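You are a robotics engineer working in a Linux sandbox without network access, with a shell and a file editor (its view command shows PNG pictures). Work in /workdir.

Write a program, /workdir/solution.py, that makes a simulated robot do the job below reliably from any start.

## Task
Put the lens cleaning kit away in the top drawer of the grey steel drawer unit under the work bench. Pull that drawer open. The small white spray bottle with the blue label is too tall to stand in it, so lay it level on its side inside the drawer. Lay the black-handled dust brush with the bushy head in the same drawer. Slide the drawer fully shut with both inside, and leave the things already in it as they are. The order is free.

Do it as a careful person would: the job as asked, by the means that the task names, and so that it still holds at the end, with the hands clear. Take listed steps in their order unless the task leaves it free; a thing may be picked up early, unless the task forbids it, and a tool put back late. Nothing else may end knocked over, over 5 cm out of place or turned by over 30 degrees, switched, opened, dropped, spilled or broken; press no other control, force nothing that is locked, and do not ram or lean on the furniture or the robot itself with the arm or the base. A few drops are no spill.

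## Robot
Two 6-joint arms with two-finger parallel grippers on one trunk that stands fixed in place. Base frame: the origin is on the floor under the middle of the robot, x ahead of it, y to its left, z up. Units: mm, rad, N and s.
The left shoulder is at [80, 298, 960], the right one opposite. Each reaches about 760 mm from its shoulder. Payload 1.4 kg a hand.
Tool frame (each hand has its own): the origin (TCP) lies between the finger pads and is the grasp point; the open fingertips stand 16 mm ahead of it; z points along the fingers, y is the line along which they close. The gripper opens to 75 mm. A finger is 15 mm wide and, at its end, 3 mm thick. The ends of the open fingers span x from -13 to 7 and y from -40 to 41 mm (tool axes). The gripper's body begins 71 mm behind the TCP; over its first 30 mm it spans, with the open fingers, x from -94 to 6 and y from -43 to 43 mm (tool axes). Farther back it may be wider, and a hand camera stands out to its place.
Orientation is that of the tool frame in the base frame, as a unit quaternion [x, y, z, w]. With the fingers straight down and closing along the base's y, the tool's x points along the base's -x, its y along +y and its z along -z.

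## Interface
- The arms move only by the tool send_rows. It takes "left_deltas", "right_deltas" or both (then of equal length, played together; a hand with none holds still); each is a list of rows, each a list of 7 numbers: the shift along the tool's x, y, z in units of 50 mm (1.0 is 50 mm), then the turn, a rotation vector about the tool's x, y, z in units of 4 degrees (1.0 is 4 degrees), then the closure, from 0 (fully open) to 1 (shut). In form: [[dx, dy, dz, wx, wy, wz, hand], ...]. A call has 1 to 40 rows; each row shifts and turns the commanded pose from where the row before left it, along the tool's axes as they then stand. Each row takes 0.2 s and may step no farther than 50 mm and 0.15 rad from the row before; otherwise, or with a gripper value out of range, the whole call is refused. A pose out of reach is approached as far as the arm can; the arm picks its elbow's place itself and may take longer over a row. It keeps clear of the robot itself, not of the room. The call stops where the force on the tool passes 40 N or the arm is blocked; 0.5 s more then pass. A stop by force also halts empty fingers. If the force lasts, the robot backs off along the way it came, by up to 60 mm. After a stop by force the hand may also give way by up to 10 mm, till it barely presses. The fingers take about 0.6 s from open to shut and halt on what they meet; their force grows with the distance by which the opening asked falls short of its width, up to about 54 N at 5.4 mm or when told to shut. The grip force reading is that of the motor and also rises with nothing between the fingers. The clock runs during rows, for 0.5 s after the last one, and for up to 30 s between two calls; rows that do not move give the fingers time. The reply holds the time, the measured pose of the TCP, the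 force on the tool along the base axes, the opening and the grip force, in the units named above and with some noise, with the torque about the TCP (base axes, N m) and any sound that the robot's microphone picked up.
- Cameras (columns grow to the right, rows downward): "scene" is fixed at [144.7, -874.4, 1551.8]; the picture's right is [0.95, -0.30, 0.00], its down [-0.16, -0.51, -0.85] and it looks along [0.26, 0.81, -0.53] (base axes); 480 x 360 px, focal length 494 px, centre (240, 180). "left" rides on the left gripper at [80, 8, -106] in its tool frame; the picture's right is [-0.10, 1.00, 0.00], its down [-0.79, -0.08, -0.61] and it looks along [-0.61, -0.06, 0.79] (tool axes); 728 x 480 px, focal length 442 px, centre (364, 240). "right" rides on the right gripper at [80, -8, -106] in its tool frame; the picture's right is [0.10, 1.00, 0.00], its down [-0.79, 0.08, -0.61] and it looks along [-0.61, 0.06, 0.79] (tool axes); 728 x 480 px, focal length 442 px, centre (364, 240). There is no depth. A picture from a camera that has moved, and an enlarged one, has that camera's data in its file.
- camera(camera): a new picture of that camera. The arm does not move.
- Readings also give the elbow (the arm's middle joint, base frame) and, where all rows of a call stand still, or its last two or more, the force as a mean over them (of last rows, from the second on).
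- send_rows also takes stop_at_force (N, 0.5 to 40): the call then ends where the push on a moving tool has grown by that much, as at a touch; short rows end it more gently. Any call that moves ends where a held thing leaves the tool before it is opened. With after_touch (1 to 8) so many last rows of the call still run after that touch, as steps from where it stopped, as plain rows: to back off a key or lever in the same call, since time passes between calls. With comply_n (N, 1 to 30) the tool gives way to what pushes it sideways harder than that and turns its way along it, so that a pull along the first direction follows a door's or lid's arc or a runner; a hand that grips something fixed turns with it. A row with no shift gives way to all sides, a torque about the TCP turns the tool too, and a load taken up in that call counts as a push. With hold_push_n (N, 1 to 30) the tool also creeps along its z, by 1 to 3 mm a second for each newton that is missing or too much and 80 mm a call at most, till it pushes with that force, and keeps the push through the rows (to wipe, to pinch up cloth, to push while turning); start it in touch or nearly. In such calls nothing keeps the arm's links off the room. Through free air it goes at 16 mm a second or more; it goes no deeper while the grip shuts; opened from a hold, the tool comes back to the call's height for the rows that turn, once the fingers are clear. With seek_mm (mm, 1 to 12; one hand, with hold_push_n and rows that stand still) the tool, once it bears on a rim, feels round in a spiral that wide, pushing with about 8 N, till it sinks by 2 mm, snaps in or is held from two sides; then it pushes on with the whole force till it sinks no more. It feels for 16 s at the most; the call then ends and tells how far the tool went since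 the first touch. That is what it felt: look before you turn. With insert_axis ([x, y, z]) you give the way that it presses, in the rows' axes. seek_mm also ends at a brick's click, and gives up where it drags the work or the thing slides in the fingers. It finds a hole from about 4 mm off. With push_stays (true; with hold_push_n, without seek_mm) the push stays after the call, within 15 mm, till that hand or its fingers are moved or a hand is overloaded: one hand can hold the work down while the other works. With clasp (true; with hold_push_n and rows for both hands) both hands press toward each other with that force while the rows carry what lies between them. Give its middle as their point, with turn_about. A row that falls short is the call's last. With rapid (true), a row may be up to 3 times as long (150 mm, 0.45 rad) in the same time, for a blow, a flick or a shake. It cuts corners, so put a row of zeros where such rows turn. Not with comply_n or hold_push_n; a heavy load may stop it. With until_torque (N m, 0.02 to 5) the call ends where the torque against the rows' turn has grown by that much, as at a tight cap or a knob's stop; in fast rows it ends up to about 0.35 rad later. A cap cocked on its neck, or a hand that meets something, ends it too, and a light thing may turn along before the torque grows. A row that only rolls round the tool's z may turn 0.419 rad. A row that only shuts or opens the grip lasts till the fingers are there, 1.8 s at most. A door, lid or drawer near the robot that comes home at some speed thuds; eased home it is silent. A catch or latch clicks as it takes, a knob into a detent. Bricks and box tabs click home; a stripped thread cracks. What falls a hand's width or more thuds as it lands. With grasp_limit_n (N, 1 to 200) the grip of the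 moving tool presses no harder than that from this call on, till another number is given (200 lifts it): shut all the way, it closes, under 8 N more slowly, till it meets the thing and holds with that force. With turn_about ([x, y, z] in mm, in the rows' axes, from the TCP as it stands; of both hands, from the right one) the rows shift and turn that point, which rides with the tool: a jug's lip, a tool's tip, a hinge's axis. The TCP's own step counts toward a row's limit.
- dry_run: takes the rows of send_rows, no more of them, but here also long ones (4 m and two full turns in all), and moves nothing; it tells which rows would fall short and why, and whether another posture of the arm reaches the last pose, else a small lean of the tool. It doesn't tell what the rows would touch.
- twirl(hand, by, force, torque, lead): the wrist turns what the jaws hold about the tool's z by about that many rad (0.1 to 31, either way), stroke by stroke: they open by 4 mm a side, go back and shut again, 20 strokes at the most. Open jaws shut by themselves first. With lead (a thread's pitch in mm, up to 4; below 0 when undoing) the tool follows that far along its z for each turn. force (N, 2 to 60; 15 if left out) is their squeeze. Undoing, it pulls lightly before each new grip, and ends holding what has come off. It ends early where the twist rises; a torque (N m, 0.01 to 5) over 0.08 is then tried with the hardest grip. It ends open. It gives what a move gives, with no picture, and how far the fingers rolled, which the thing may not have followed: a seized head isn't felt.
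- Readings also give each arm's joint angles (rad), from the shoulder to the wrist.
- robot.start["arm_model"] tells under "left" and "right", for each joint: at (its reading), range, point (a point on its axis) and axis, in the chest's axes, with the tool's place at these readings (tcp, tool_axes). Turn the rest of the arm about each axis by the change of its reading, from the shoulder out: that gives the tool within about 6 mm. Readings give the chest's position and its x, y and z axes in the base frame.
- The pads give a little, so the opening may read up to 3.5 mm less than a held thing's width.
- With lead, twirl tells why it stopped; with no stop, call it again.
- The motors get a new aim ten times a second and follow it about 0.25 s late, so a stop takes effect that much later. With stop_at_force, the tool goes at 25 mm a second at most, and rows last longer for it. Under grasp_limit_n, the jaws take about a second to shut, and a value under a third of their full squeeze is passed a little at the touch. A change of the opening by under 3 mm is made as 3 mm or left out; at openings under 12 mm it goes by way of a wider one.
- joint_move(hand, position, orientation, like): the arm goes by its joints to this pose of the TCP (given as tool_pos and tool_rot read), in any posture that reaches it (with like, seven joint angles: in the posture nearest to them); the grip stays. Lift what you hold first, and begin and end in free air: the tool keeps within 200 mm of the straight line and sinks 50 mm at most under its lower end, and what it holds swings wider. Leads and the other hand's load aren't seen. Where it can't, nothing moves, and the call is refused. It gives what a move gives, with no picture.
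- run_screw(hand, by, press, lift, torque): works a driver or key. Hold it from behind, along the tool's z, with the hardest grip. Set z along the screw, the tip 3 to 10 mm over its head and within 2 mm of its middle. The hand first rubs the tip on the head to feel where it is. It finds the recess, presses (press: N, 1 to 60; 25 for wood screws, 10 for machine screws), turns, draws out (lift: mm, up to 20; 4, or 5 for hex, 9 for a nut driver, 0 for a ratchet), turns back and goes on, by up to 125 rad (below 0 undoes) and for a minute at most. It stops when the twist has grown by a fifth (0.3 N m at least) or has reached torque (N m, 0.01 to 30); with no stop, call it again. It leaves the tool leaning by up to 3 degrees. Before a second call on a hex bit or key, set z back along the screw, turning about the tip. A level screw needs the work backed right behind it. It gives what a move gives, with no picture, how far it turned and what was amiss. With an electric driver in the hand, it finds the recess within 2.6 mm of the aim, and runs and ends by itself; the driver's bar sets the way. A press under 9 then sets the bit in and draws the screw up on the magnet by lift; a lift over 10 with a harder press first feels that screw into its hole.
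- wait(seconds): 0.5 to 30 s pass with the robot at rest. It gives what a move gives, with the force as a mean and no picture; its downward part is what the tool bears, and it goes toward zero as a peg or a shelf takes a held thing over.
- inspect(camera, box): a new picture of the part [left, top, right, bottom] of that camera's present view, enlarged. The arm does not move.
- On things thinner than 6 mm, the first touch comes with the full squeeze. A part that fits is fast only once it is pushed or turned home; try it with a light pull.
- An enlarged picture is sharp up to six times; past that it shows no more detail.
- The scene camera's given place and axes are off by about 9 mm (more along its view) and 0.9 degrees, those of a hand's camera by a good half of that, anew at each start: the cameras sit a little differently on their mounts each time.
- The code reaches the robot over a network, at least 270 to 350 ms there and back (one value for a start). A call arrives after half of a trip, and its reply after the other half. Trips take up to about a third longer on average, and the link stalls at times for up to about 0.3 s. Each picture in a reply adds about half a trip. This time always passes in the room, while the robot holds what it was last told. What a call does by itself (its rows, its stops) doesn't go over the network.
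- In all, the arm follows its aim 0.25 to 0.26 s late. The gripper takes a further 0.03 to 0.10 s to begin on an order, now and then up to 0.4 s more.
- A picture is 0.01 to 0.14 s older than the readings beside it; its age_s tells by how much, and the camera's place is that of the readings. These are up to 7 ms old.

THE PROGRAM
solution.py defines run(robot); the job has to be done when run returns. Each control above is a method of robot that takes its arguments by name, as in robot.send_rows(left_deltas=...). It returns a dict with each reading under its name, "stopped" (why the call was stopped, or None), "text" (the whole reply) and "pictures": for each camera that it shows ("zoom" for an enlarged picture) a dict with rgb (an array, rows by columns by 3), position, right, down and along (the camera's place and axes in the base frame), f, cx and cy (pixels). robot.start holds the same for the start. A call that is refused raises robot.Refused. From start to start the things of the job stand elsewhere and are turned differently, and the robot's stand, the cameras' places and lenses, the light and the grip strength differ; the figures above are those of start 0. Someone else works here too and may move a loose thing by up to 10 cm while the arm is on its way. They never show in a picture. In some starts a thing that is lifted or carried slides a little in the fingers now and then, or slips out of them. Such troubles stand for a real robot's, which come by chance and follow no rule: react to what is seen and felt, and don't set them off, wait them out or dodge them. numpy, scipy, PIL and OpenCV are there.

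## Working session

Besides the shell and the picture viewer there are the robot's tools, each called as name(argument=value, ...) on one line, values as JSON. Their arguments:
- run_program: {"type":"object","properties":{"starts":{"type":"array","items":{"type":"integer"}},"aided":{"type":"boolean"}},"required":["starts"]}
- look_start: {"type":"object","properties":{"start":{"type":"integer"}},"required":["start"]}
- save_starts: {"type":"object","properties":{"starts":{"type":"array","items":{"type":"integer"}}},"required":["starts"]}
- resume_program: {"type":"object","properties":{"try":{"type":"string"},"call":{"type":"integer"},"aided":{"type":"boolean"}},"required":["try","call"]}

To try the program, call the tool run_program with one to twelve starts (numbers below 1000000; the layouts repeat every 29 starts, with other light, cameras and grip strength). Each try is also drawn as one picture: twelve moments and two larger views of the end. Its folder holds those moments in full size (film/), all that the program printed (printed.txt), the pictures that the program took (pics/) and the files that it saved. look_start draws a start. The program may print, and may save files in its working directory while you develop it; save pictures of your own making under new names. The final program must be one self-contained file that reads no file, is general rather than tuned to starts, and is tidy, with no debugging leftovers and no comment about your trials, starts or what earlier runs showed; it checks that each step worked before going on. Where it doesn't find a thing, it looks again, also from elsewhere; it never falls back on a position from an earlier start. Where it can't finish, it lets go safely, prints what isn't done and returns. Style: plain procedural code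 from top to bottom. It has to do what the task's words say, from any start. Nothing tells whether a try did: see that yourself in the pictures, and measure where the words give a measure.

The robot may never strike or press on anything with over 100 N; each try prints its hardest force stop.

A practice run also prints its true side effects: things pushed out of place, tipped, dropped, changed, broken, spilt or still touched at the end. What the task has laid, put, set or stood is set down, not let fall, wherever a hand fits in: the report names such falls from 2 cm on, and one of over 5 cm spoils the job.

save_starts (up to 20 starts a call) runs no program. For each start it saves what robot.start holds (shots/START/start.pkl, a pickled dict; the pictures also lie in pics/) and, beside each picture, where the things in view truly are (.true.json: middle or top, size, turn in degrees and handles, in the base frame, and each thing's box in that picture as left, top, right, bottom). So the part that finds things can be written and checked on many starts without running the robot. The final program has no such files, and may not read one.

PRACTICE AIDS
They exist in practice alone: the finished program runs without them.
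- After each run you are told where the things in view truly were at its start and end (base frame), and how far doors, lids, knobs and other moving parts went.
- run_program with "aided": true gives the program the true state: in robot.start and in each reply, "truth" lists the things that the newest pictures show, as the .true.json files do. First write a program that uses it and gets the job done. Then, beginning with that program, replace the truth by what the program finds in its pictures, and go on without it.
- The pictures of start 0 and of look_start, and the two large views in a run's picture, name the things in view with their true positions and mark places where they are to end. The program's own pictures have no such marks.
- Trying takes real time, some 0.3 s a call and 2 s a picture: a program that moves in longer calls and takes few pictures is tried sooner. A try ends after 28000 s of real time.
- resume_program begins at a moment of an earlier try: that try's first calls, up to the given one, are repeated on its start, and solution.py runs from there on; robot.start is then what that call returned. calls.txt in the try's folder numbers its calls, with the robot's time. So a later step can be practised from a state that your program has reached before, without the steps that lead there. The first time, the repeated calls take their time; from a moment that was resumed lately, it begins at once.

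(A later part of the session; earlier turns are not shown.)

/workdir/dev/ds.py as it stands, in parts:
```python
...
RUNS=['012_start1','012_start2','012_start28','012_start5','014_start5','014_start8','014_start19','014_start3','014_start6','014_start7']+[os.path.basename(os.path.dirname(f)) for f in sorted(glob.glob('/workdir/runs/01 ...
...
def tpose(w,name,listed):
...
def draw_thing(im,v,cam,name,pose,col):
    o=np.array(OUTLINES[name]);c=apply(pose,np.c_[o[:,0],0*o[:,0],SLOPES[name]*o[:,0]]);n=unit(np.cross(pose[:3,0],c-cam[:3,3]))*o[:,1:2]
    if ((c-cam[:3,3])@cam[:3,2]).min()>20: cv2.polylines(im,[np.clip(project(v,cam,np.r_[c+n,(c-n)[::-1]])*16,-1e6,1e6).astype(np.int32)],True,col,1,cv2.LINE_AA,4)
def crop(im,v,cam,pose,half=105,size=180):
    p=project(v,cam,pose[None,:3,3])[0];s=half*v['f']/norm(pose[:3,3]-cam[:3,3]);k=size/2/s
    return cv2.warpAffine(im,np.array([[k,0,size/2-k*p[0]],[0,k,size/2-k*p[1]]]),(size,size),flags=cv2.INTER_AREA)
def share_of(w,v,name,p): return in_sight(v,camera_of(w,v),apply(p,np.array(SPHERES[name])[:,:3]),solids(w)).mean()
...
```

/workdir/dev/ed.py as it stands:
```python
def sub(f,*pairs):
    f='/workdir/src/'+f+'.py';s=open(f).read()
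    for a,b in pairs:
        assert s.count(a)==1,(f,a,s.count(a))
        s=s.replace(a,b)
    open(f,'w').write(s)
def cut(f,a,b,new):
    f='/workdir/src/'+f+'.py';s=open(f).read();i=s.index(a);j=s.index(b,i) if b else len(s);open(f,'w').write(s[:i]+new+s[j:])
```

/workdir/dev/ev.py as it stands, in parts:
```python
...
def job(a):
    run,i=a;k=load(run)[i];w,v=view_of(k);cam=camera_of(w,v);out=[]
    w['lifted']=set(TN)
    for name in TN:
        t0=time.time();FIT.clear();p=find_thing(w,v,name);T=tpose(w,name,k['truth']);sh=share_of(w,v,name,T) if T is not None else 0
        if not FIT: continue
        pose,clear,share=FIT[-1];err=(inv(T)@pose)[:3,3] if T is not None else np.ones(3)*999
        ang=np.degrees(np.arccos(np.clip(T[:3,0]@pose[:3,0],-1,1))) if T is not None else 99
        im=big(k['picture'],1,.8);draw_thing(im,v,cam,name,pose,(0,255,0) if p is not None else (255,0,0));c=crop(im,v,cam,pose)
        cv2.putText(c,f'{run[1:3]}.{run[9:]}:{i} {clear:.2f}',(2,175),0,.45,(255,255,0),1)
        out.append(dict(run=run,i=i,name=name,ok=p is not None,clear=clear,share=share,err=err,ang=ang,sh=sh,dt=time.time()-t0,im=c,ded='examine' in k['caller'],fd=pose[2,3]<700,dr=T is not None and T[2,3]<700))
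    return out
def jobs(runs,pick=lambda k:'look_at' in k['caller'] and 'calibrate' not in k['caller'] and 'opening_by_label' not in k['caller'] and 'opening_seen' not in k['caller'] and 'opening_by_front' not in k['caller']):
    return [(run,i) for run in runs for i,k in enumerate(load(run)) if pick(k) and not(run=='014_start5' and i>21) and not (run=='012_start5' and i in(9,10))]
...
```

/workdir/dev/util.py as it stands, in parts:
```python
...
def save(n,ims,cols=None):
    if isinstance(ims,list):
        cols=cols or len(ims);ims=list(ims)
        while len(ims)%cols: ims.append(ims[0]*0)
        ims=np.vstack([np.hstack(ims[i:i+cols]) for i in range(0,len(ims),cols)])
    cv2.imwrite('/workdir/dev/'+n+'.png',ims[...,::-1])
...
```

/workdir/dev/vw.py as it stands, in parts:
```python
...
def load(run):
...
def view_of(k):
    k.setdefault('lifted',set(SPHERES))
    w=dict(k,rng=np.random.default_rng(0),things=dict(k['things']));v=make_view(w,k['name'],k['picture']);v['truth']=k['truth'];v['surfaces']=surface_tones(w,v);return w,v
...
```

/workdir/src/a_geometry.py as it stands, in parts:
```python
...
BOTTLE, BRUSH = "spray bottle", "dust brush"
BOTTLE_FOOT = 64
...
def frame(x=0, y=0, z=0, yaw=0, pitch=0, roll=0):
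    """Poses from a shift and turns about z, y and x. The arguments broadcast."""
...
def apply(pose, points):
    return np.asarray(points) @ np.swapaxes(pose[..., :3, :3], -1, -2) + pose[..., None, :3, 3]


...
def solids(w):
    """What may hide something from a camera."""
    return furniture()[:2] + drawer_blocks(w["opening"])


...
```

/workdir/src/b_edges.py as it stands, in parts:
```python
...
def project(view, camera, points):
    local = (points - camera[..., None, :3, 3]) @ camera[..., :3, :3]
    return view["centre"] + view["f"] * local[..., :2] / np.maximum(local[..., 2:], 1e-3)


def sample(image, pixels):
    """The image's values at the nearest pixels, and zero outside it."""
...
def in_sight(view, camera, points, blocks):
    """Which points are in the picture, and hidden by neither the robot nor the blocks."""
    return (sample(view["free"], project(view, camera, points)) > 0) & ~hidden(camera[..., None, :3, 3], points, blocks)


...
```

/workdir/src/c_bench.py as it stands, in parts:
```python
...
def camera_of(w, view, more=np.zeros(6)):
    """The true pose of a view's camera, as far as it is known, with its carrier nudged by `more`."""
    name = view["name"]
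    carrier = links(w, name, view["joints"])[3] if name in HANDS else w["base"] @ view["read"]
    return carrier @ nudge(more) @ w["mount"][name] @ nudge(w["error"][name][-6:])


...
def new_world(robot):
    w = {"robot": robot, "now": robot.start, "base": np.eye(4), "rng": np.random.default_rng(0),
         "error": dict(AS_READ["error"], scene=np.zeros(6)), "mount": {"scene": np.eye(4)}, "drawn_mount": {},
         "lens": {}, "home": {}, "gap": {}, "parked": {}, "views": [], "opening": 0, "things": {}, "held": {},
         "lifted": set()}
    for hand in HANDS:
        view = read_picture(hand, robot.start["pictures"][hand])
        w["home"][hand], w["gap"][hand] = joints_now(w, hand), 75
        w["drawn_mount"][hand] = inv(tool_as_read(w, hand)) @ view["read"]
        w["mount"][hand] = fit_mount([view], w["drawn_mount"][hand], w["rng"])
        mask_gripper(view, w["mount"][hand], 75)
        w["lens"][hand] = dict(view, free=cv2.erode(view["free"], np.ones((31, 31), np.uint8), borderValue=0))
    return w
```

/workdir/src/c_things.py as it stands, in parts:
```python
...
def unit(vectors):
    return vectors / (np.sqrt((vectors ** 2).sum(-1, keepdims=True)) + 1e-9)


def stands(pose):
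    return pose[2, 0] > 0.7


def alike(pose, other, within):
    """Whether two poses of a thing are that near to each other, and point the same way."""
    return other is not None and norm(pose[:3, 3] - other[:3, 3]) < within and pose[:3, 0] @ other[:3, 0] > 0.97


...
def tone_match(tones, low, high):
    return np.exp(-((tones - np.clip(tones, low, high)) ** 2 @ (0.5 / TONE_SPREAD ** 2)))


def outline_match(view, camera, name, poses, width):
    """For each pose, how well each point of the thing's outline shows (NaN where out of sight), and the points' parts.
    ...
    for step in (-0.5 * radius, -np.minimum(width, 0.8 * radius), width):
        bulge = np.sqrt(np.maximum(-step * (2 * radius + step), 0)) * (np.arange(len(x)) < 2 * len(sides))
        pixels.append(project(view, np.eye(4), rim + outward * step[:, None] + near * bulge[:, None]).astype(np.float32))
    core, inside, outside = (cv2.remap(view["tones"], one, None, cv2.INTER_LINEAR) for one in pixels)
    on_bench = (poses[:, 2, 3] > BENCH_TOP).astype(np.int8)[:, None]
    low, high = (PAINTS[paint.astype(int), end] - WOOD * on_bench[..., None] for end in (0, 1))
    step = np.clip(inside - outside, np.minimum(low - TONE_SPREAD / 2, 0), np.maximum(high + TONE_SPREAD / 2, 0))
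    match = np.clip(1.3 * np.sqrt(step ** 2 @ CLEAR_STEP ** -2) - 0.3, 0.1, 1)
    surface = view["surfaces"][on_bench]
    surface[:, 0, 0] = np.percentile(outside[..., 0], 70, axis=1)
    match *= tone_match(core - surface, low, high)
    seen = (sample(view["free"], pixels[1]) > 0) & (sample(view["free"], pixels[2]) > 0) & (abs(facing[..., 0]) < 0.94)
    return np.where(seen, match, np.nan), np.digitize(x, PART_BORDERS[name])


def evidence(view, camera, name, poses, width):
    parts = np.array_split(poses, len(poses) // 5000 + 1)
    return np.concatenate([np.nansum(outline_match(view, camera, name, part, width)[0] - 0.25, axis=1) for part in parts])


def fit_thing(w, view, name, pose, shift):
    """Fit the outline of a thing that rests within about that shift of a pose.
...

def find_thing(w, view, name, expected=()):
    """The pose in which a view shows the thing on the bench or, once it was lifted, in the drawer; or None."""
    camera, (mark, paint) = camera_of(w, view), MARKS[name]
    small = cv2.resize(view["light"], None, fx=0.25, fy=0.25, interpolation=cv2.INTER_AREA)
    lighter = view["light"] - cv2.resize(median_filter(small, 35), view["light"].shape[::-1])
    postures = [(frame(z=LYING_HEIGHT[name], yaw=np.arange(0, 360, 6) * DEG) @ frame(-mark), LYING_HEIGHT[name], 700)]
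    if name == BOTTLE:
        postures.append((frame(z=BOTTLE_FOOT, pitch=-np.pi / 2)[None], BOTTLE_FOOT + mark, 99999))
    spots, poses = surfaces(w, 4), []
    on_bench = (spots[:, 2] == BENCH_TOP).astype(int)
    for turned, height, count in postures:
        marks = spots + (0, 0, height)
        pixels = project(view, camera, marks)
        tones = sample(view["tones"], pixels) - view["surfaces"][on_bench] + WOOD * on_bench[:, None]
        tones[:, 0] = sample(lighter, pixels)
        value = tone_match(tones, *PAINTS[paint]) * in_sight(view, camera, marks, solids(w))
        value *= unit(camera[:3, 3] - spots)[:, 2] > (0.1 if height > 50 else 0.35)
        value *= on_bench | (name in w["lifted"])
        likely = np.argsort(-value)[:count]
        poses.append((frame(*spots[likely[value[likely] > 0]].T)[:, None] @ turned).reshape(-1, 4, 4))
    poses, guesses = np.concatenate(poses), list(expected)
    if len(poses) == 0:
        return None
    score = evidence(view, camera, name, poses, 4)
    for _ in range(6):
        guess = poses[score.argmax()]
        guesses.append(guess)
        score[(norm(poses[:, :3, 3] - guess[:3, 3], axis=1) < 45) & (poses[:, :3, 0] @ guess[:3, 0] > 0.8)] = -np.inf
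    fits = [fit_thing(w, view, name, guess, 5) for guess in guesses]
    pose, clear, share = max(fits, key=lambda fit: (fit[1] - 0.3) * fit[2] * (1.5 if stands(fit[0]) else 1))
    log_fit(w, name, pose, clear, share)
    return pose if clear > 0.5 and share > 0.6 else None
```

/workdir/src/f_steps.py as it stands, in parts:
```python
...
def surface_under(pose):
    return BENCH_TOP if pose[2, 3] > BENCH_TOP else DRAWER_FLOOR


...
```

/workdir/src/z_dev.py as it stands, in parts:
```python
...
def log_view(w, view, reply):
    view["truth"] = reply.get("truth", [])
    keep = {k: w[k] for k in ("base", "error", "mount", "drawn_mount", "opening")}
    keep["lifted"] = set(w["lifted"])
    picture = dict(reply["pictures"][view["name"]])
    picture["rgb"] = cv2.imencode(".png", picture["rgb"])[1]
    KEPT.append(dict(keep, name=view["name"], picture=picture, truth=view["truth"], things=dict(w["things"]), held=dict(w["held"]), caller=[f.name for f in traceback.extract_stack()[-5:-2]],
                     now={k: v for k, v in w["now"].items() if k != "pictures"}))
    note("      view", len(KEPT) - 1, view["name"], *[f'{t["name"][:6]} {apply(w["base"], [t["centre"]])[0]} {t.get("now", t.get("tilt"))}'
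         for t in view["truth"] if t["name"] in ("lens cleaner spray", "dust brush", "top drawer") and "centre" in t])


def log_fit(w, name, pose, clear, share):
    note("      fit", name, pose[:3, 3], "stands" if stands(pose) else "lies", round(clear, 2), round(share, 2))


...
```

View /workdir/dev/a.png

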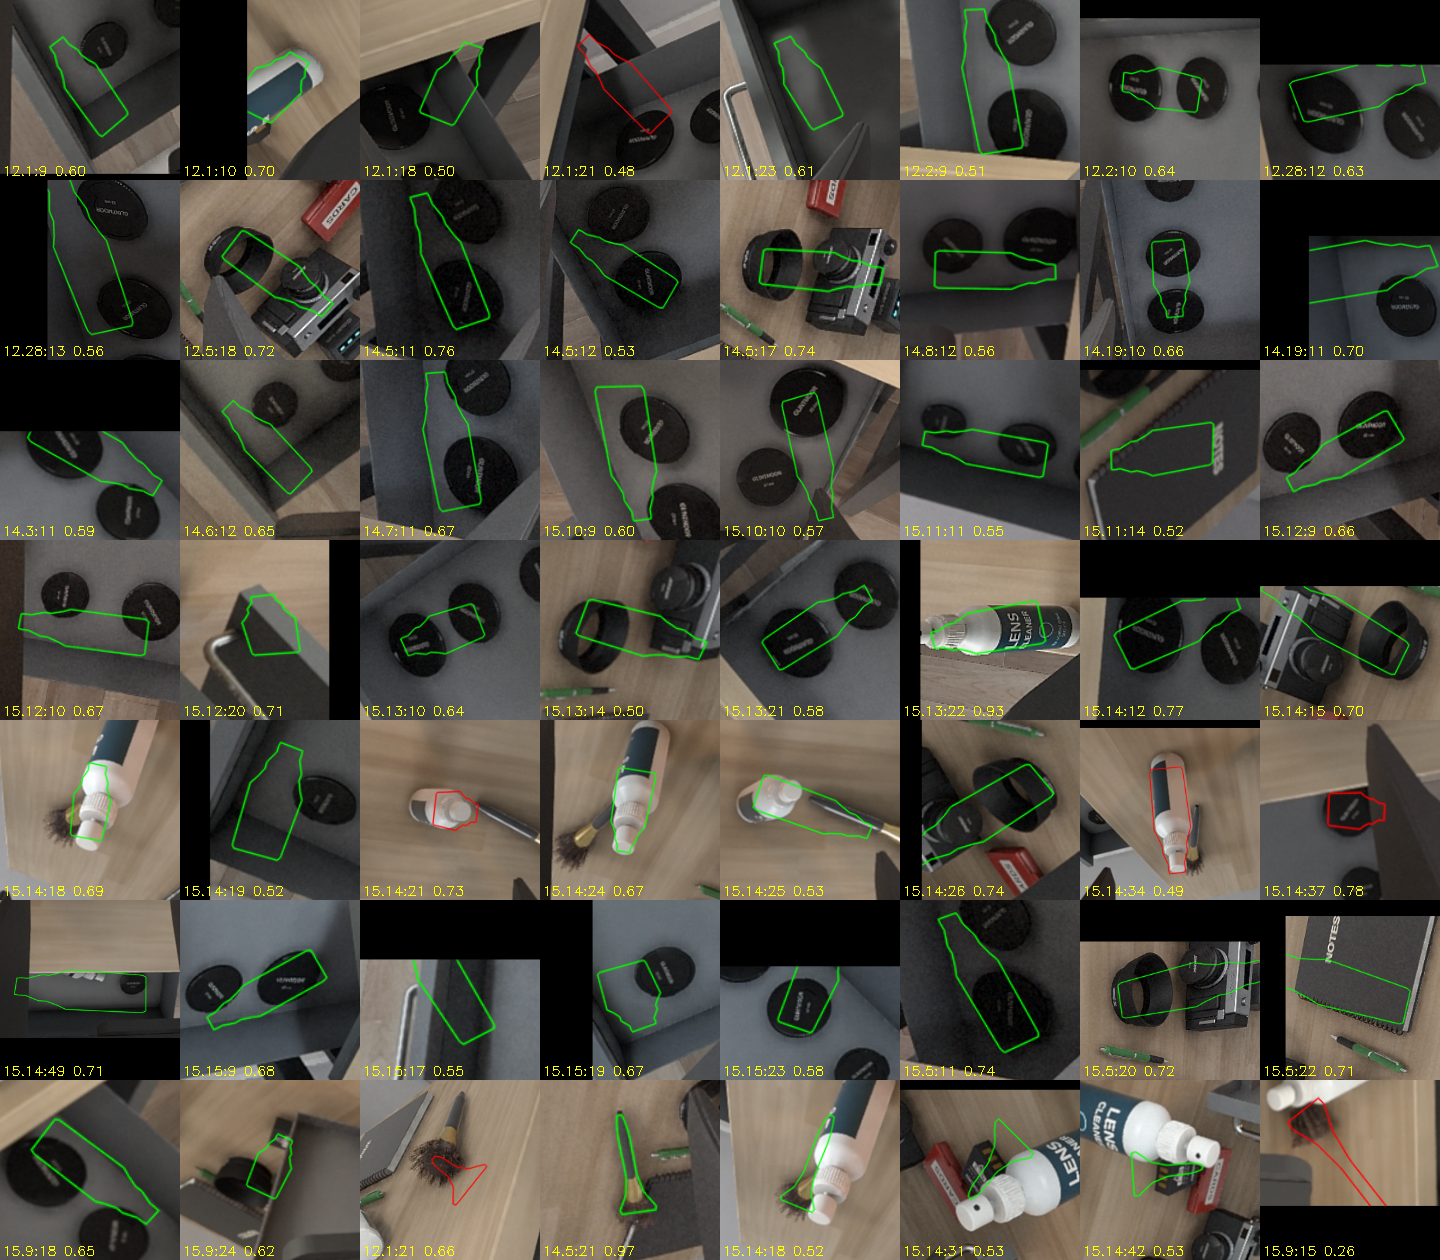

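```bash
cd /workdir/dev && export OMP_NUM_THREADS=1 && cat f2.py f1.py | head -70; cat > s2.py <<'E'
from ds import *
from ev import jobs
def job(a):
    run,i=a;k=load(run)[i];w,v=view_of(k);cam=camera_of(w,v);name=BOTTLE
    T=tpose(w,name,k['truth'])
    if T is None or share_of(w,v,name,T)<.8: return None
    p,clear,share=fit_thing(w,v,name,T,8)
    if clear<.45: return None
    pts=apply(p,np.c_[[27,30,34,46,54,70],[0]*6,[0]*6])
    t=sample(v['tones'],project(v,cam,pts))
    b=int(p[2,3]>740)
    ring=apply(frame(*p[:2,3],surface_under(p)),np.c_[110*np.cos(np.arange(0,6.28,.2)),110*np.sin(np.arange(0,6.28,.2)),np.zeros(32)])
    s=in_sight(v,cam,ring,solids(w));loc=np.median(sample(v['light'],project(v,cam,ring[s]))) if s.any() else np.nan
    return run,i,b,stands(p),clear,np.median(t[:,0])-v['surfaces'][b][0],np.median(t[:,0])-loc,np.median(t[:,0])-np.percentile(v['light'][v['free']>0],90),np.median(t[:,0])
if __name__=='__main__':
    from multiprocessing import Pool
    R=[r for r in Pool(2).map(job,jobs(RUNS),8) if r]
    for b in (0,1):
        A=np.array([r[4:] for r in R if r[2]==b]);print(b,len(A));print(np.percentile(A,[0,3,10,50,90,100],axis=0).round(2).tolist())
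E
python3 s2.py
```

```text
import sys,time,types;from util import *
for f in('a_geometry','b_edges','c_bench','c_things','d_motion','e_looking','f_steps'): exec(open(f'/workdir/src/{f}.py').read())
FIT=[]
def log_fit(w,name,pose,clear,share): FIT.append((pose,clear,share))
def log(*a): pass
def log_view(*a): pass
def truepose(w,t):
    c=apply(w['base'],[t['centre']])[0];yaw=t['yaw']*DEG+np.arctan2(w['base'][1,0],w['base'][0,0])
    if 'spray' in t['name']: return frame(c[0],c[1],BENCH_TOP+BOTTLE_FOOT,0,-np.pi/2)
    return frame(c[0],c[1],BENCH_TOP+10,yaw)
def world(s):
    th=truth(s);w=dict(base=inv(benchT(th)),error=AS_READ['error'],now=start(s),opening=0,contents=[],parked={},gap={h:75 for h in HANDS},rng=np.random.default_rng(0))
    for k in (29,58,0):
        if s+k<69: th={**truth(s+k),**th}
    w['things']={BOTTLE:truepose(w,th['lens cleaner spray']),BRUSH:truepose(w,th['dust brush'])}
    return w
def strokes(w,goal):
    out=''
    for _ in range(3):
        if abs(w['opening']-goal)<25: break
        try: hand,hold,way=plan_stroke(w,goal)
        except Trouble: out+='X';break
        w['opening']+=way[0][0,3]-way[-1][0,3];out+=f"{hand[0]}{hold[1]}>{w['opening']:.0f} "
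    return out
def one(s):
    w=world(s);t0=time.time();out=f'{s} '+strokes(w,320);o=w['opening']
    c=floor_points(w);tk=(np.min([norm(c[...,:2]-(u-o,-150),axis=-1) for u in(115,215,315)],0)<35).astype(np.uint8)
    w['floor']=CELL*cv2.distanceTransform(np.pad(1-tk[1:-1,1:-1],1),cv2.DIST_L2,5)
    for name in(BOTTLE,BRUSH):
        t1=time.time();room,hand,grip=plan_transfer(w,name)
        if hand is None: out+=' | NONE';continue
        a,tool=best_take(w,hand,name,grip);b,berth=best_berth(w,hand,name,grip)
        out+=f' | {hand[0]} {a:.0f} {b:.0f} +{grip[0,3]:.0f} gz {np.degrees(np.arcsin(grip[0,2])):.0f} gx{grip[0,0]:.0f} lean {np.degrees(np.arcsin(tool[2,1])):.0f} mis {np.degrees(np.arcsin(tool[:3,1]@w["things"][name][:3,0])):.0f} berth {berth[:2,3]} {np.degrees(np.arctan2(berth[1,0],berth[0,0])):.0f}'
        w['things'][name]=berth
    return out+' | '+strokes(w,0)+f' {time.time()-t0:.0f}s'
if __name__=='__main__':
    from multiprocessing import Pool
    for x in Pool(2).map(one,eval(sys.argv[1])): print(x)
import sys,time;from util import *
exec(open('/workdir/src/a_geometry.py').read())
def world(s):
    return dict(base=inv(benchT(truth(s))),skew={h:np.eye(4) for h in HANDS},now=start(s))
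if __name__=='__main__':
  w=world(0)
  for h in HANDS: q=joints_now(w,h);print(np.round(q,3).tolist(),abs(links(w,h,q)[3]-tool_pose(w,h)).max())
  ds=np.arange(0,341,20);taus=np.arange(-10,91,10);psis=np.arange(-50,51,10)
  for s in range(29):
    w=world(s);t0=time.time();out=[]
    for h in HANDS:
        sg,v,psi,tau=grid([-1,1],[-35,0,35],psis*DEG,taus*DEG)
        S=np.stack([leeway(w,h,joints_for(w,h,frame(-d,v,595,pitch=np.pi/2-tau)@frame(yaw=psi,roll=sg*np.pi/2)@frame(pitch=np.pi/2)),furniture()+drawer_blocks(d),36) for d in ds]).reshape(len(ds),2,3,len(psis),len(taus))
        from scipy.ndimage import maximum_filter
        res=[]
        for size in((1,1,1,3),(1,1,3,3)):
            b=S[0];B=[b.max()]
            for k in range(1,len(ds)): b=np.minimum(maximum_filter(b,size,mode='nearest'),S[k]);B.append(b.max())
            res.append(ds[np.array(B)>8].max() if B[0]>8 else -1)
        out.append(f'{h} best0 {B[0]:4.0f} maxd {res} anyd {ds[S.max((1,2,3,4))>8].max() if (S>8).any() else -1}')
    print(s,out,round(time.time()-t0,1))
0 23
[[0.68, 0.39, 0.37, -0.59, 4.39], [0.76, 0.44, 0.4, -0.5, 4.44], [0.8, 0.53, 0.44, -0.29, 4.55], [0.96, 0.68, 0.63, 0.05, 4.94], [1.0, 0.85, 0.86, 0.31, 5.13], [1.0, 1.05, 1.24, 0.41, 5.32]]
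1 87
[[0.48, -2.19, -2.21, -2.29, 2.58], [0.58, -0.18, -0.2, -0.26, 4.65], [0.71, 0.12, 0.11, -0.17, 4.88], [0.98, 0.53, 0.57, 0.34, 5.28], [1.0, 0.7, 0.72, 0.53, 5.45], [1.0, 0.8, 0.91, 0.65, 5.56]]
```

```bash
cd /workdir/dev && export OMP_NUM_THREADS=1 && cp -r ../src src_v3 && cat > e.py <<'E'
exec(open('ed.py').read())
sub('c_things',('''    surface = view["surfaces"][on_bench]
    surface[:, 0, 0] = np.percentile(outside[..., 0], 70, axis=1)
    match *= tone_match(core - surface, low, high)
''','''    match *= tone_match(core - view["surfaces"][on_bench], low, high)
'''),
('''    pose, clear, share = max(fits, key=lambda fit: (fit[1] - 0.3) * fit[2] * (1.5 if stands(fit[0]) else 1))
''','''    pose, clear, share = max(fits, key=lambda fit: (fit[1] - 0.4) * fit[2] * (1.5 if stands(fit[0]) else 1))
'''))
E
python3 e.py; time python3 ev.py
```

```text
spray bottle visible 111 found 102 time 1.2
 dedicated [59 65 65 71 73 78 78 78 79 80 85 86 87 88 89 90 90 90 90 91 93 95 95 96 98]
 true in drawer [ 78  79  79  80  82  88  90  90  90  93  94  94  95  96  97  98  99  99  99 100 100 100 100]
 false in drawer [69 68 56 55 51 51 50 50 46 43 39 38 36 36 36 35 34 31 30 28 28 25 22 21 20]
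 true clear [54 59 65 65 69 71 72 73 75 78 78 78 79 79 79 80 82 82 84 85 86 86 86 87 88]
 false clear [75 74 73 71 70 69 68 68 67 65 60 56 56 55 53 51 51 50 50 48 47 46 46 43 39]
 err mean [ 0.  -0.9 -1.9  0.3] rms [2.  4.4 4.  0.9] max [ 7.6 11.4 12.8  7.3]
   012_start1 10 OK 0.7 0.71 [-44.1  21.9 -26.1] 90 sh 0.3 
   012_start1 13 -- 1.0 0.56 [-38.4  -4.4  44.2] 90 sh 1.0 
   012_start1 17 OK 0.52 0.97 [-541.6 -112.9 -153. ] 90 sh 0.0 
   012_start1 21 -- 0.47 1.0 [-134.1 -247.8 -153.4] 90 sh 1.0 
   012_start1 23 OK 0.7 0.88 [-445.2 -180.7 -197. ] 56 sh 0.0 
   012_start2 10 OK 0.76 0.71 [ -44.3   41.5 -116.5] 90 sh 0.5 
   012_start28 13 OK 0.5 1.0 [-241.1   67.7  418.4] 90 sh 0.0 
   012_start5 18 OK 0.74 1.0 [ 42.9 529.6 197.2] 84 sh 0.0 drawer
   015_start12 20 OK 0.75 0.74 [ 278.6 -474.1  196.7] 144 sh 0.0 drawer
   015_start13 11 OK 0.52 1.0 [-241.1   56.9   35. ] 90 sh 0.2 
   015_start13 21 OK 0.61 0.68 [-44.4  27.1 -30.7] 90 sh 0.5 
   015_start14 18 OK 0.69 1.0 [ -43.8 -140.2   12.3] 90 sh 1.0 
   015_start14 21 -- 0.76 0.32 [ -0.2 -13.9  -4.9] 0 sh 1.0 
   015_start14 24 OK 0.67 1.0 [-43.7 -85.1  -9.1] 91 sh 1.0 
   015_start14 25 -- 0.72 0.32 [ -0.1 -14.9 -10.1] 0 sh 1.0 
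   015_start14 34 OK 0.56 1.0 [ -43.8 -139.    40.6] 90 sh 1.0 
   015_start14 37 -- 0.36 1.0 [-196.9 -121.3  322.7] 0 sh 1.0 
   015_start14 47 OK 0.69 1.0 [75.2 22.3 -0.5] 152 sh 0.8 drawer
   015_start14 49 OK 0.57 1.0 [98.7  5.9 -0.2] 168 sh 0.3 drawer
   015_start15 13 OK 0.72 0.68 [ -43.8 -391.6 -139.9] 90 sh 0.0 
   015_start5 22 OK 0.54 0.74 [279.3 414.3 196.8] 7 sh 0.0 drawer
   015_start9 18 OK 0.56 1.0 [-240.7 -136.1  127. ] 90 sh 0.2 
   015_start9 20 OK 0.51 0.74 [-196.8 -161.1   85.2] 0 sh 0.0 
   015_start9 24 OK 0.66 0.74 [ -44.1 -117.5 -235.4] 89 sh 0.0 
dust brush visible 115 found 110 time 1.1
 dedicated [43 61 76 80 81 81 86 89 90 91 92 94 95 96 96 97 97 98 98 99 99 99 99 99 99]
 true in drawer [ 89  91  91  93  94  97  98  98  99  99  99  99 100]
 false in drawer [21 20 18 17 16 14]
 true clear [25 43 61 61 64 64 69 76 78 80 80 81 81 81 86 89 89 90 91 91 92 92 92 93 94]
 false clear [53 53 52 45 36 27 21 20 18 18 17 16 16 14 13 12]
 err mean [ 2.5  1.3 -0.1  1.5] rms [5.4 4.9 0.2 1.9] max [15.1 12.7  1.2  5.4]
   012_start1 21 -- 0.66 0.26 [95.9 17.9 -0.2] 35 sh 1.0 
   014_start5 21 OK 0.99 1.0 [15.  12.7 -0.2] 3 sh 1.0 
   015_start14 18 -- 0.43 1.0 [ -9.3 -15.8  -0. ] 12 sh 1.0 
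   015_start14 29 OK 0.53 1.0 [-181.5  148.8   -0.2] 74 sh 0.1 
   015_start14 31 OK 0.52 1.0 [-176.5  154.5   -0.3] 71 sh 0.0 
   015_start14 42 OK 0.53 1.0 [-178.2  147.5   -0.1] 66 sh 0.3 
   015_start9 15 -- 0.25 0.29 [123.1  22.1   0. ] 168 sh 1.0 
real	3m58.613s
user	7m32.505s
sys	0m8.008s
```

View /workdir/dev/a.png

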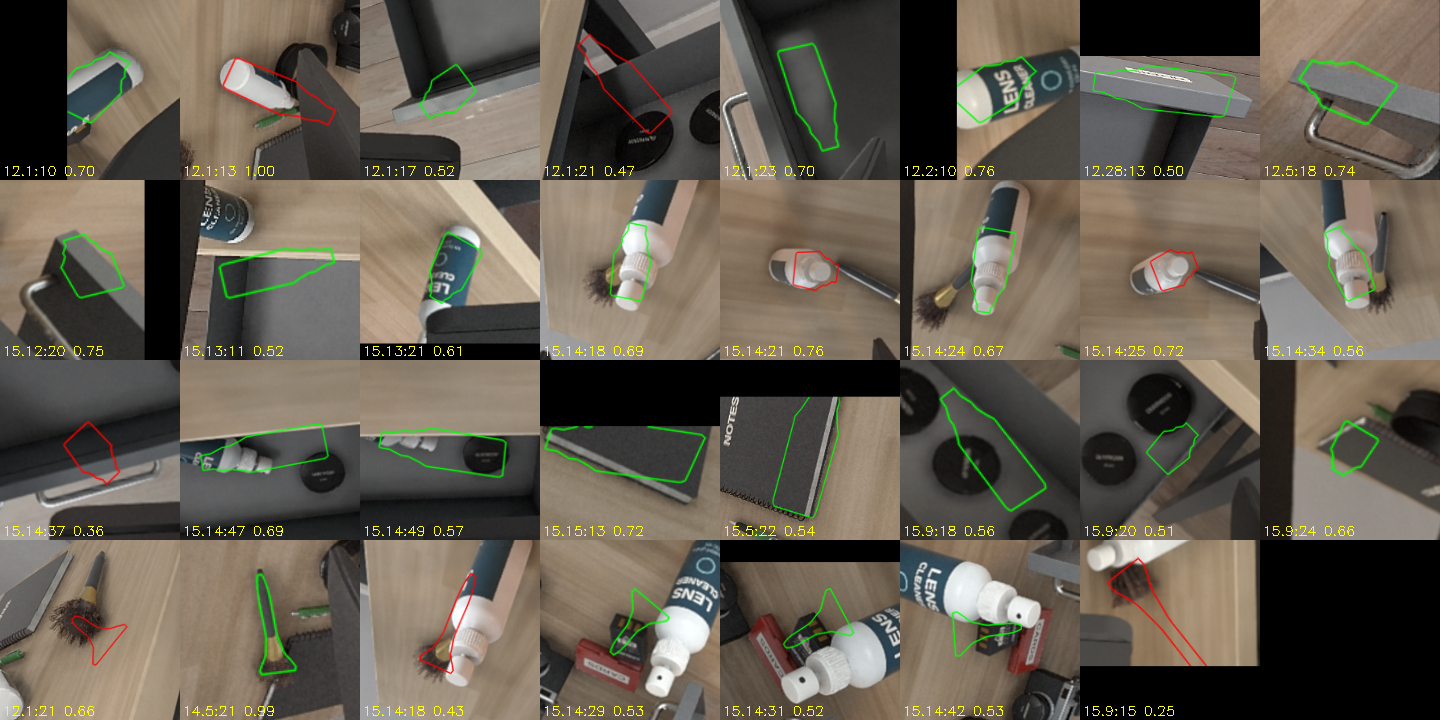

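```bash
cd /workdir/dev && export OMP_NUM_THREADS=1 && cat d3.py; cat > d4.py <<'E'
from ds import *
np.set_printoptions(precision=1,suppress=True,linewidth=220)
ims=[]
name=BOTTLE if sys.argv[1]=='s' else BRUSH
for a in sys.argv[2:]:
    run,ix=a.split(':')
    for i in eval('['+ix+']'):
        k=load(run)[i];w,v=view_of(k);cam=camera_of(w,v);T=tpose(w,name,k['truth'])
        p,c,s=fit_thing(w,v,name,T,7);fin=2.2*norm(p[:3,3]-cam[:3,3])/v['f']
        m=outline_match(v,cam,name,p[None],fin)[0][0]
        print(a,i,k['caller'],round(c,2),round(s,2),(inv(T)@p)[:3,3],'dist',norm(p[:3,3]-cam[:3,3]).round(),'slant',np.degrees(np.arccos(unit(cam[:3,3]-p[:3,3])[2])).round(),'ev',evidence(v,cam,name,p[None],4));print((m*10).round())
        im=big(k['picture'],1,.8);c0=crop(im,v,cam,p,size=330);draw_thing(im,v,cam,name,p,(0,255,0));ims+=[crop(im,v,cam,p,size=330)]
save('a',ims,4)
E
python3 d4.py s 015_start14:18,24,34,21,25,37,29,31
```

```text
from ev import *
np.set_printoptions(precision=2,suppress=True,linewidth=200)
ims=[]
for run in ['015_start9','015_start13','015_start15']:
  K=load(run);n=0
  for i,k in enumerate(K):
    if 'locate' not in k['caller']: continue
    w,v=view_of(k);cam=camera_of(w,v);name=BOTTLE;T=tpose(w,name,k['truth'])
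    if T is None or share_of(w,v,name,T)<.9 or n>3: continue
    n+=1;im=big(k['picture'],1,1)
    q,c,s=fit_thing(w,v,name,T,5);fin=2.2*norm(q[:3,3]-cam[:3,3])/v['f']
    print(run,i,round(c,2),(inv(T)@q)[:3,3],''.join('-' if np.isnan(x) else str(int(x*9.99)) for x in outline_match(v,cam,name,q[None],fin)[0][0]),'facing %.2f'%(unit(T[:3,3]-cam[:3,3])@T[:3,0]),v['surfaces'][1])
    draw_thing(im,v,cam,name,q,(255,0,0));ims.append(crop(im,v,cam,q,100,330))
save('a',ims,4)
015_start14:18,24,34,21,25,37,29,31 18 ['locate', 'examine', 'look_at'] 0.48 0.94 [-0.5  2.1  1.3] dist 343.0 slant 51.0 ev [10.5]
[ 0.  0.  0.  0.  0.  0.  0.  0.  1.  5.  1.  4.  0.  8.  0. 10.  7. 10. 10. 10. 10. 10. 10. 10. 10. 10. 10. 10.  0. nan nan  1.  1.  1.]
015_start14:18,24,34,21,25,37,29,31 24 ['close_in', 'locate', 'look_at'] 0.62 1.0 [0.1 8.1 2. ] dist 370.0 slant 45.0 ev [15.8]
[ 0.  0.  0.  0.  1.  1.  1.  1.  3.  3.  2.  6.  1.  9. 10. 10.  7.  8. 10. 10. 10.  5. 10. 10. 10. 10. 10. 10.  4.  9. 10.  5.  1.  1.]
015_start14:18,24,34,21,25,37,29,31 34 ['locate', 'examine', 'look_at'] 0.51 1.0 [-0.4 -0.4  1.3] dist 334.0 slant 52.0 ev [10.2]
[ 0.  0.  0.  0.  0.  0.  0.  0.  1.  3.  0.  7.  0. 10. 10.  8.  7.  7.  8.  8. 10.  8. 10. 10. 10. 10. 10. 10.  0.  0.  8.  1.  1.  1.]
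015_start14:18,24,34,21,25,37,29,31 21 ['close_in', 'locate', 'look_at'] 0.74 0.32 [ -0.1 -13.6  -4.9] dist 454.0 slant 19.0 ev [6.2]
[nan nan nan nan nan nan nan nan nan  7.  2.  5. 10. 10. nan nan nan nan nan nan nan nan nan 10. 10. 10. 10.  4. nan nan nan  9.  0.  0.]
015_start14:18,24,34,21,25,37,29,31 25 ['close_in', 'locate', 'look_at'] 1.0 0.15 [-0.  -3.9 -4.3] dist 448.0 slant 17.0 ev [5.2]
[nan nan nan nan nan nan nan nan nan nan nan nan 10. 10. nan nan nan nan nan nan nan nan nan nan nan nan 10. 10. nan nan nan 10.  6. 10.]
015_start14:18,24,34,21,25,37,29,31 37 ['put_away', 'locate', 'look_at'] 0.12 0.15 [  0.1  -1.6 -15.7] dist 397.0 slant 17.0 ev [2.2]
[nan nan nan nan nan nan nan nan nan nan nan nan 10.  1. nan nan nan nan nan nan nan nan nan nan nan nan 10.  1. nan nan nan  0.  0.  0.]
015_start14:18,24,34,21,25,37,29,31 29 ['close_in', 'examine', 'look_at'] 1.0 1.0 [ 0.   3.  -4.9] dist 406.0 slant 54.0 ev [25.4]
[10. 10. 10. 10. 10. 10. 10. 10. 10. 10. 10. 10. 10. 10. 10. 10. 10. 10. 10. 10. 10. 10. 10. 10. 10. 10. 10. 10. 10. 10. 10. 10. 10. 10.]
015_start14:18,24,34,21,25,37,29,31 31 ['close_in', 'examine', 'look_at'] 0.99 1.0 [ 0.2  3.9 -3.9] dist 299.0 slant 51.0 ev [25.3]
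[10. 10. 10. 10. 10. 10. 10. 10. 10.  5. 10. 10. 10. 10. 10. 10. 10. 10. 10. 10. 10. 10. 10.  9. 10. 10. 10. 10. 10. 10. 10. 10.  3.  8.]
```

View /workdir/dev/a.png

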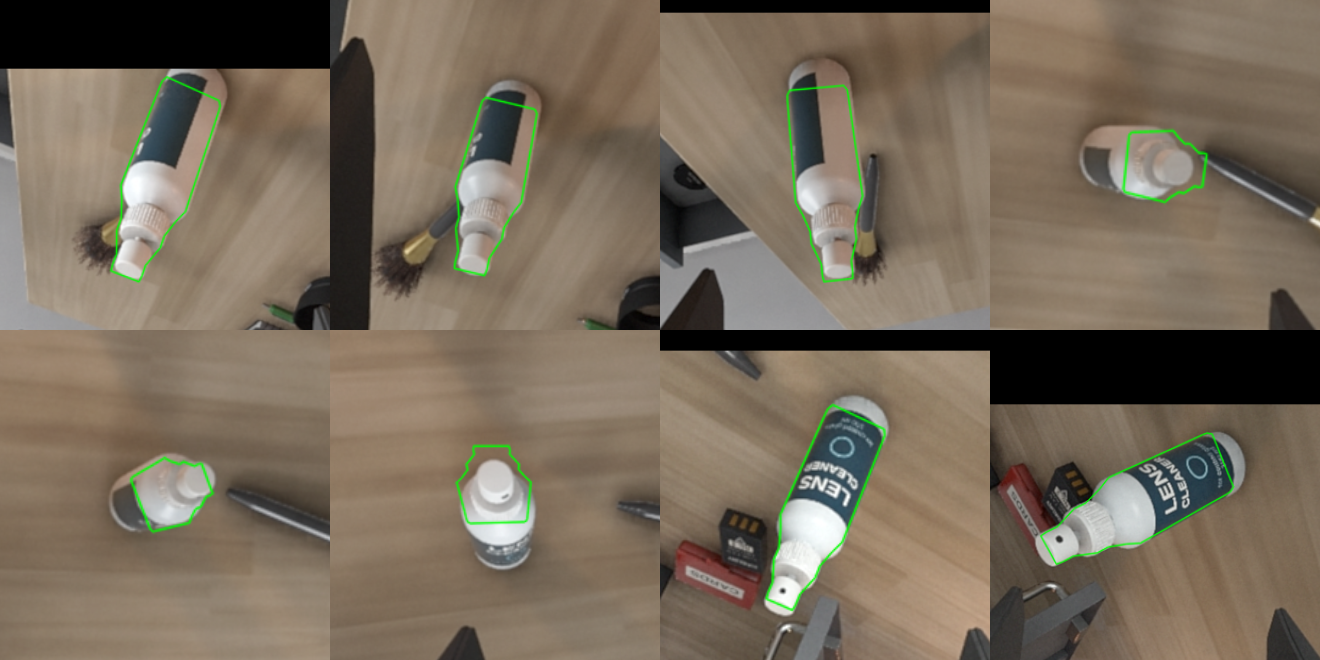

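```bash
cd /workdir/dev && export OMP_NUM_THREADS=1 && cat > e.py <<'E'
exec(open('ed.py').read())
sub('c_things',('''    match *= tone_match(core - view["surfaces"][on_bench], low, high)
''','''    painted = tone_match(core - view["surfaces"][on_bench], low, high)
    opposite = np.r_[np.roll(np.arange(2 * len(sides)), len(sides)), -6:0]
    match *= np.maximum(painted, 0.8 * painted[:, opposite])
'''),
('''def find_thing(w, view, name, expected=()):
    """The pose in which a view shows the thing on the bench or, once it was lifted, in the drawer; or None."""''',
'''def find_thing(w, view, name, least, expected=None):
    """The pose in which a view shows the thing's outline at least that well, or None.

    Only a thing that may have been disturbed is also looked for in the drawer and, if it stood, lying down.
    """'''),
('''    if name == BOTTLE:
        postures.append((frame(z=BOTTLE_FOOT, pitch=-np.pi / 2)[None], BOTTLE_FOOT + mark, 99999))
''','''    if name == BOTTLE:
        standing = frame(z=BOTTLE_FOOT, pitch=-np.pi / 2)[None], BOTTLE_FOOT + mark, 99999
        postures = [standing] + postures * (name in w["disturbed"])
'''),
('(name in w["lifted"])','(name in w["disturbed"])'),
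('''    poses, guesses = np.concatenate(poses), list(expected)
''','''    poses, guesses = np.concatenate(poses), [] if expected is None else [expected]
'''))
cut('c_things','''    pose, clear, share = max(fits''',None,'''    merits = [(clear - 0.3 + 0.1 * stands(pose) + 0.1 * alike(pose, expected, 35)) * share * (clear > least and share > 0.6)
              + 0.001 * clear * share for pose, clear, share in fits]
    pose, clear, share = fits[np.argmax(merits)]
    log_fit(w, name, pose, clear, share)
    return pose if clear > least and share > 0.6 else None
''')
sub('c_bench',('"lifted": set()','"disturbed": set()'))
sub('z_dev',('keep["lifted"] = set(w["lifted"])','keep["disturbed"] = set(w["disturbed"])'))
E
python3 e.py
sed -i "s/k.setdefault('lifted',set(SPHERES))/k.setdefault('disturbed',set(SPHERES))/" vw.py
sed -i "s/w\['lifted'\]=set(TN)/w['disturbed']=set(TN)/; s/find_thing(w,v,name)/find_thing(w,v,name,.55)/" ev.py
python3 d4.py s 015_start14:18,24,34 | grep examine; time python3 ev.py
```

```text
015_start14:18,24,34 18 ['locate', 'examine', 'look_at'] 0.75 0.94 [-0.7  3.2 -0.3] dist 342.0 slant 51.0 ev [18.6]
015_start14:18,24,34 34 ['locate', 'examine', 'look_at'] 0.79 1.0 [-0.4  3.2 -1. ] dist 331.0 slant 51.0 ev [20.3]
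spray bottle visible 111 found 105 time 1.2
 dedicated [72 73 75 78 78 80 81 83 87 89 90 90 91 91 92 92 93 93 94 94 95 95 95 96 97]
 true in drawer [ 74  80  81  90  91  92  93  93  95  95  96  96  97  97  98  98  99  99  99 100 100 100 100]
 false in drawer [69 69 68 65 57 57 57 52 49 48 48 47 46 44 43 42 42 41 41 38 38 37 36 36 35]
 true clear [60 72 73 74 75 77 78 78 80 81 83 83 83 87 87 89 90 90 91 91 92 92 92 92 92]
 false clear [94 94 85 83 83 82 82 81 80 80 78 75 71 69 69 68 66 65 63 63 60 59 57 57 57]
 err mean [-0.  -0.9 -2.   0.3] rms [1.9 4.5 4.  0.9] max [ 7.4 11.3 12.8  7.2]
   012_start1 10 OK 0.94 0.74 [-44.2  19.3 -19.5] 90 sh 0.3 
   012_start1 14 OK 0.83 0.68 [ 9.  -2.1  0. ] 173 sh 0.5 
   012_start1 17 OK 0.66 0.97 [-541.1 -113.8 -153.4] 90 sh 0.0 
   012_start1 21 -- 0.5 1.0 [-135.6 -247.3 -152.9] 90 sh 1.0 
   012_start1 23 OK 0.69 0.88 [-445.  -181.3 -197. ] 58 sh 0.0 
   012_start2 10 OK 0.81 0.76 [ -43.7   39.2 -115.8] 89 sh 0.5 
   012_start28 13 OK 0.69 0.97 [-240.8   85.4  417.3] 89 sh 0.0 
   012_start5 18 OK 0.85 1.0 [ 42.6 530.8 197.1] 84 sh 0.0 drawer
   014_start3 10 OK 0.76 0.91 [-43.8   9.3 -21.2] 90 sh 0.5 
   015_start10 23 OK 0.58 0.85 [7.1 3.9 0.6] 173 sh 0.7 drawer
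   015_start11 12 OK 0.84 0.68 [-44.   -1.7  -7.4] 90 sh 0.5 
   015_start12 11 OK 0.83 0.68 [-44.3  81.9   6.7] 91 sh 0.7 
   015_start12 20 OK 0.8 0.79 [ 278.5 -475.7  196.6] 146 sh 0.0 drawer
   015_start13 9 OK 0.6 0.68 [-43.8  -0.6  -3.9] 90 sh 0.5 
   015_start13 21 OK 0.78 0.71 [-44.   25.4 -26.5] 90 sh 0.5 
   015_start13 22 OK 0.94 0.97 [-44.5  64.4   7.7] 91 sh 0.8 
   015_start14 12 OK 0.63 0.79 [-44.4   2.3  -6.6] 90 sh 0.3 
   015_start14 21 OK 0.57 1.0 [-44.  -66.    2.5] 90 sh 1.0 
   015_start14 25 OK 0.59 0.97 [-44.  -63.2  -2.1] 90 sh 1.0 
   015_start14 26 OK 0.81 1.0 [-44.3   9.4   2.1] 91 sh 0.5 
   015_start14 37 -- 0.39 1.0 [-43.8 -56.7   0. ] 90 sh 1.0 
   015_start14 47 OK 0.69 1.0 [74.6 22.6  0.1] 152 sh 0.8 drawer
   015_start14 49 OK 0.57 1.0 [98.7  6.  -0.3] 168 sh 0.3 drawer
   015_start15 13 OK 0.72 0.74 [ -43.3 -390.1 -137.3] 91 sh 0.0 
   015_start5 22 OK 0.58 0.74 [278.8 414.1 197. ] 7 sh 0.0 drawer
   015_start9 9 OK 0.84 1.0 [-43.4   5.6 -32.1] 90 sh 0.7 
   015_start9 18 OK 0.58 1.0 [-240.7 -136.4  127.4] 90 sh 0.2 
   015_start9 23 OK 0.63 0.71 [-44.  -2. -10.] 89 sh 0.5 
   015_start9 24 OK 0.66 0.74 [ -44.2 -117.5 -235.5] 89 sh 0.0 
dust brush visible 115 found 111 time 1.1
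 dedicated [44 60 82 82 85 86 90 91 92 94 95 95 97 97 98 98 98 99 99 99 99 99 99 99 99]
 true in drawer [ 90  91  92  92  93  96  96  99  99  99  99  99 100]
 false in drawer [23 22 22 21 19 18 18 18 17 16 16 16 16 15 14 12 12 11]
 true clear [44 60 62 65 68 69 78 79 82 82 83 84 85 86 86 90 90 91 92 92 92 92 93 93 94]
 false clear [57 56 53 48 45 43 41 37 35 34 33 28 25 23 22 22 22 21 20 19 18 18 18 18 18]
 err mean [ 2.5  1.4 -0.1  1.6] rms [5.3 4.9 0.2 2. ] max [15.1 13.6  0.7  6. ]
   012_start1 21 -- 0.19 1.0 [185.6  97.4   0.7] 138 sh 1.0 
   012_start28 10 OK 0.74 0.65 [  8.7 -10.3   0.6] 10 sh 0.4 
   014_start5 21 OK 1.0 1.0 [12.7 13.6 -0.2] 2 sh 1.0 
   015_start14 18 -- 0.44 1.0 [ -8.6 -15.7  -0. ] 12 sh 1.0 
   015_start14 29 OK 0.57 1.0 [-192.5  140.9   -0.2] 60 sh 0.1 
   015_start14 42 OK 0.57 1.0 [-178.6  148.6   -0.5] 67 sh 0.3 
   015_start9 15 -- 0.41 0.85 [ -24.5 -157.8    0. ] 64 sh 1.0 
real	4m3.368s
user	7m40.418s
sys	0m12.185s
```

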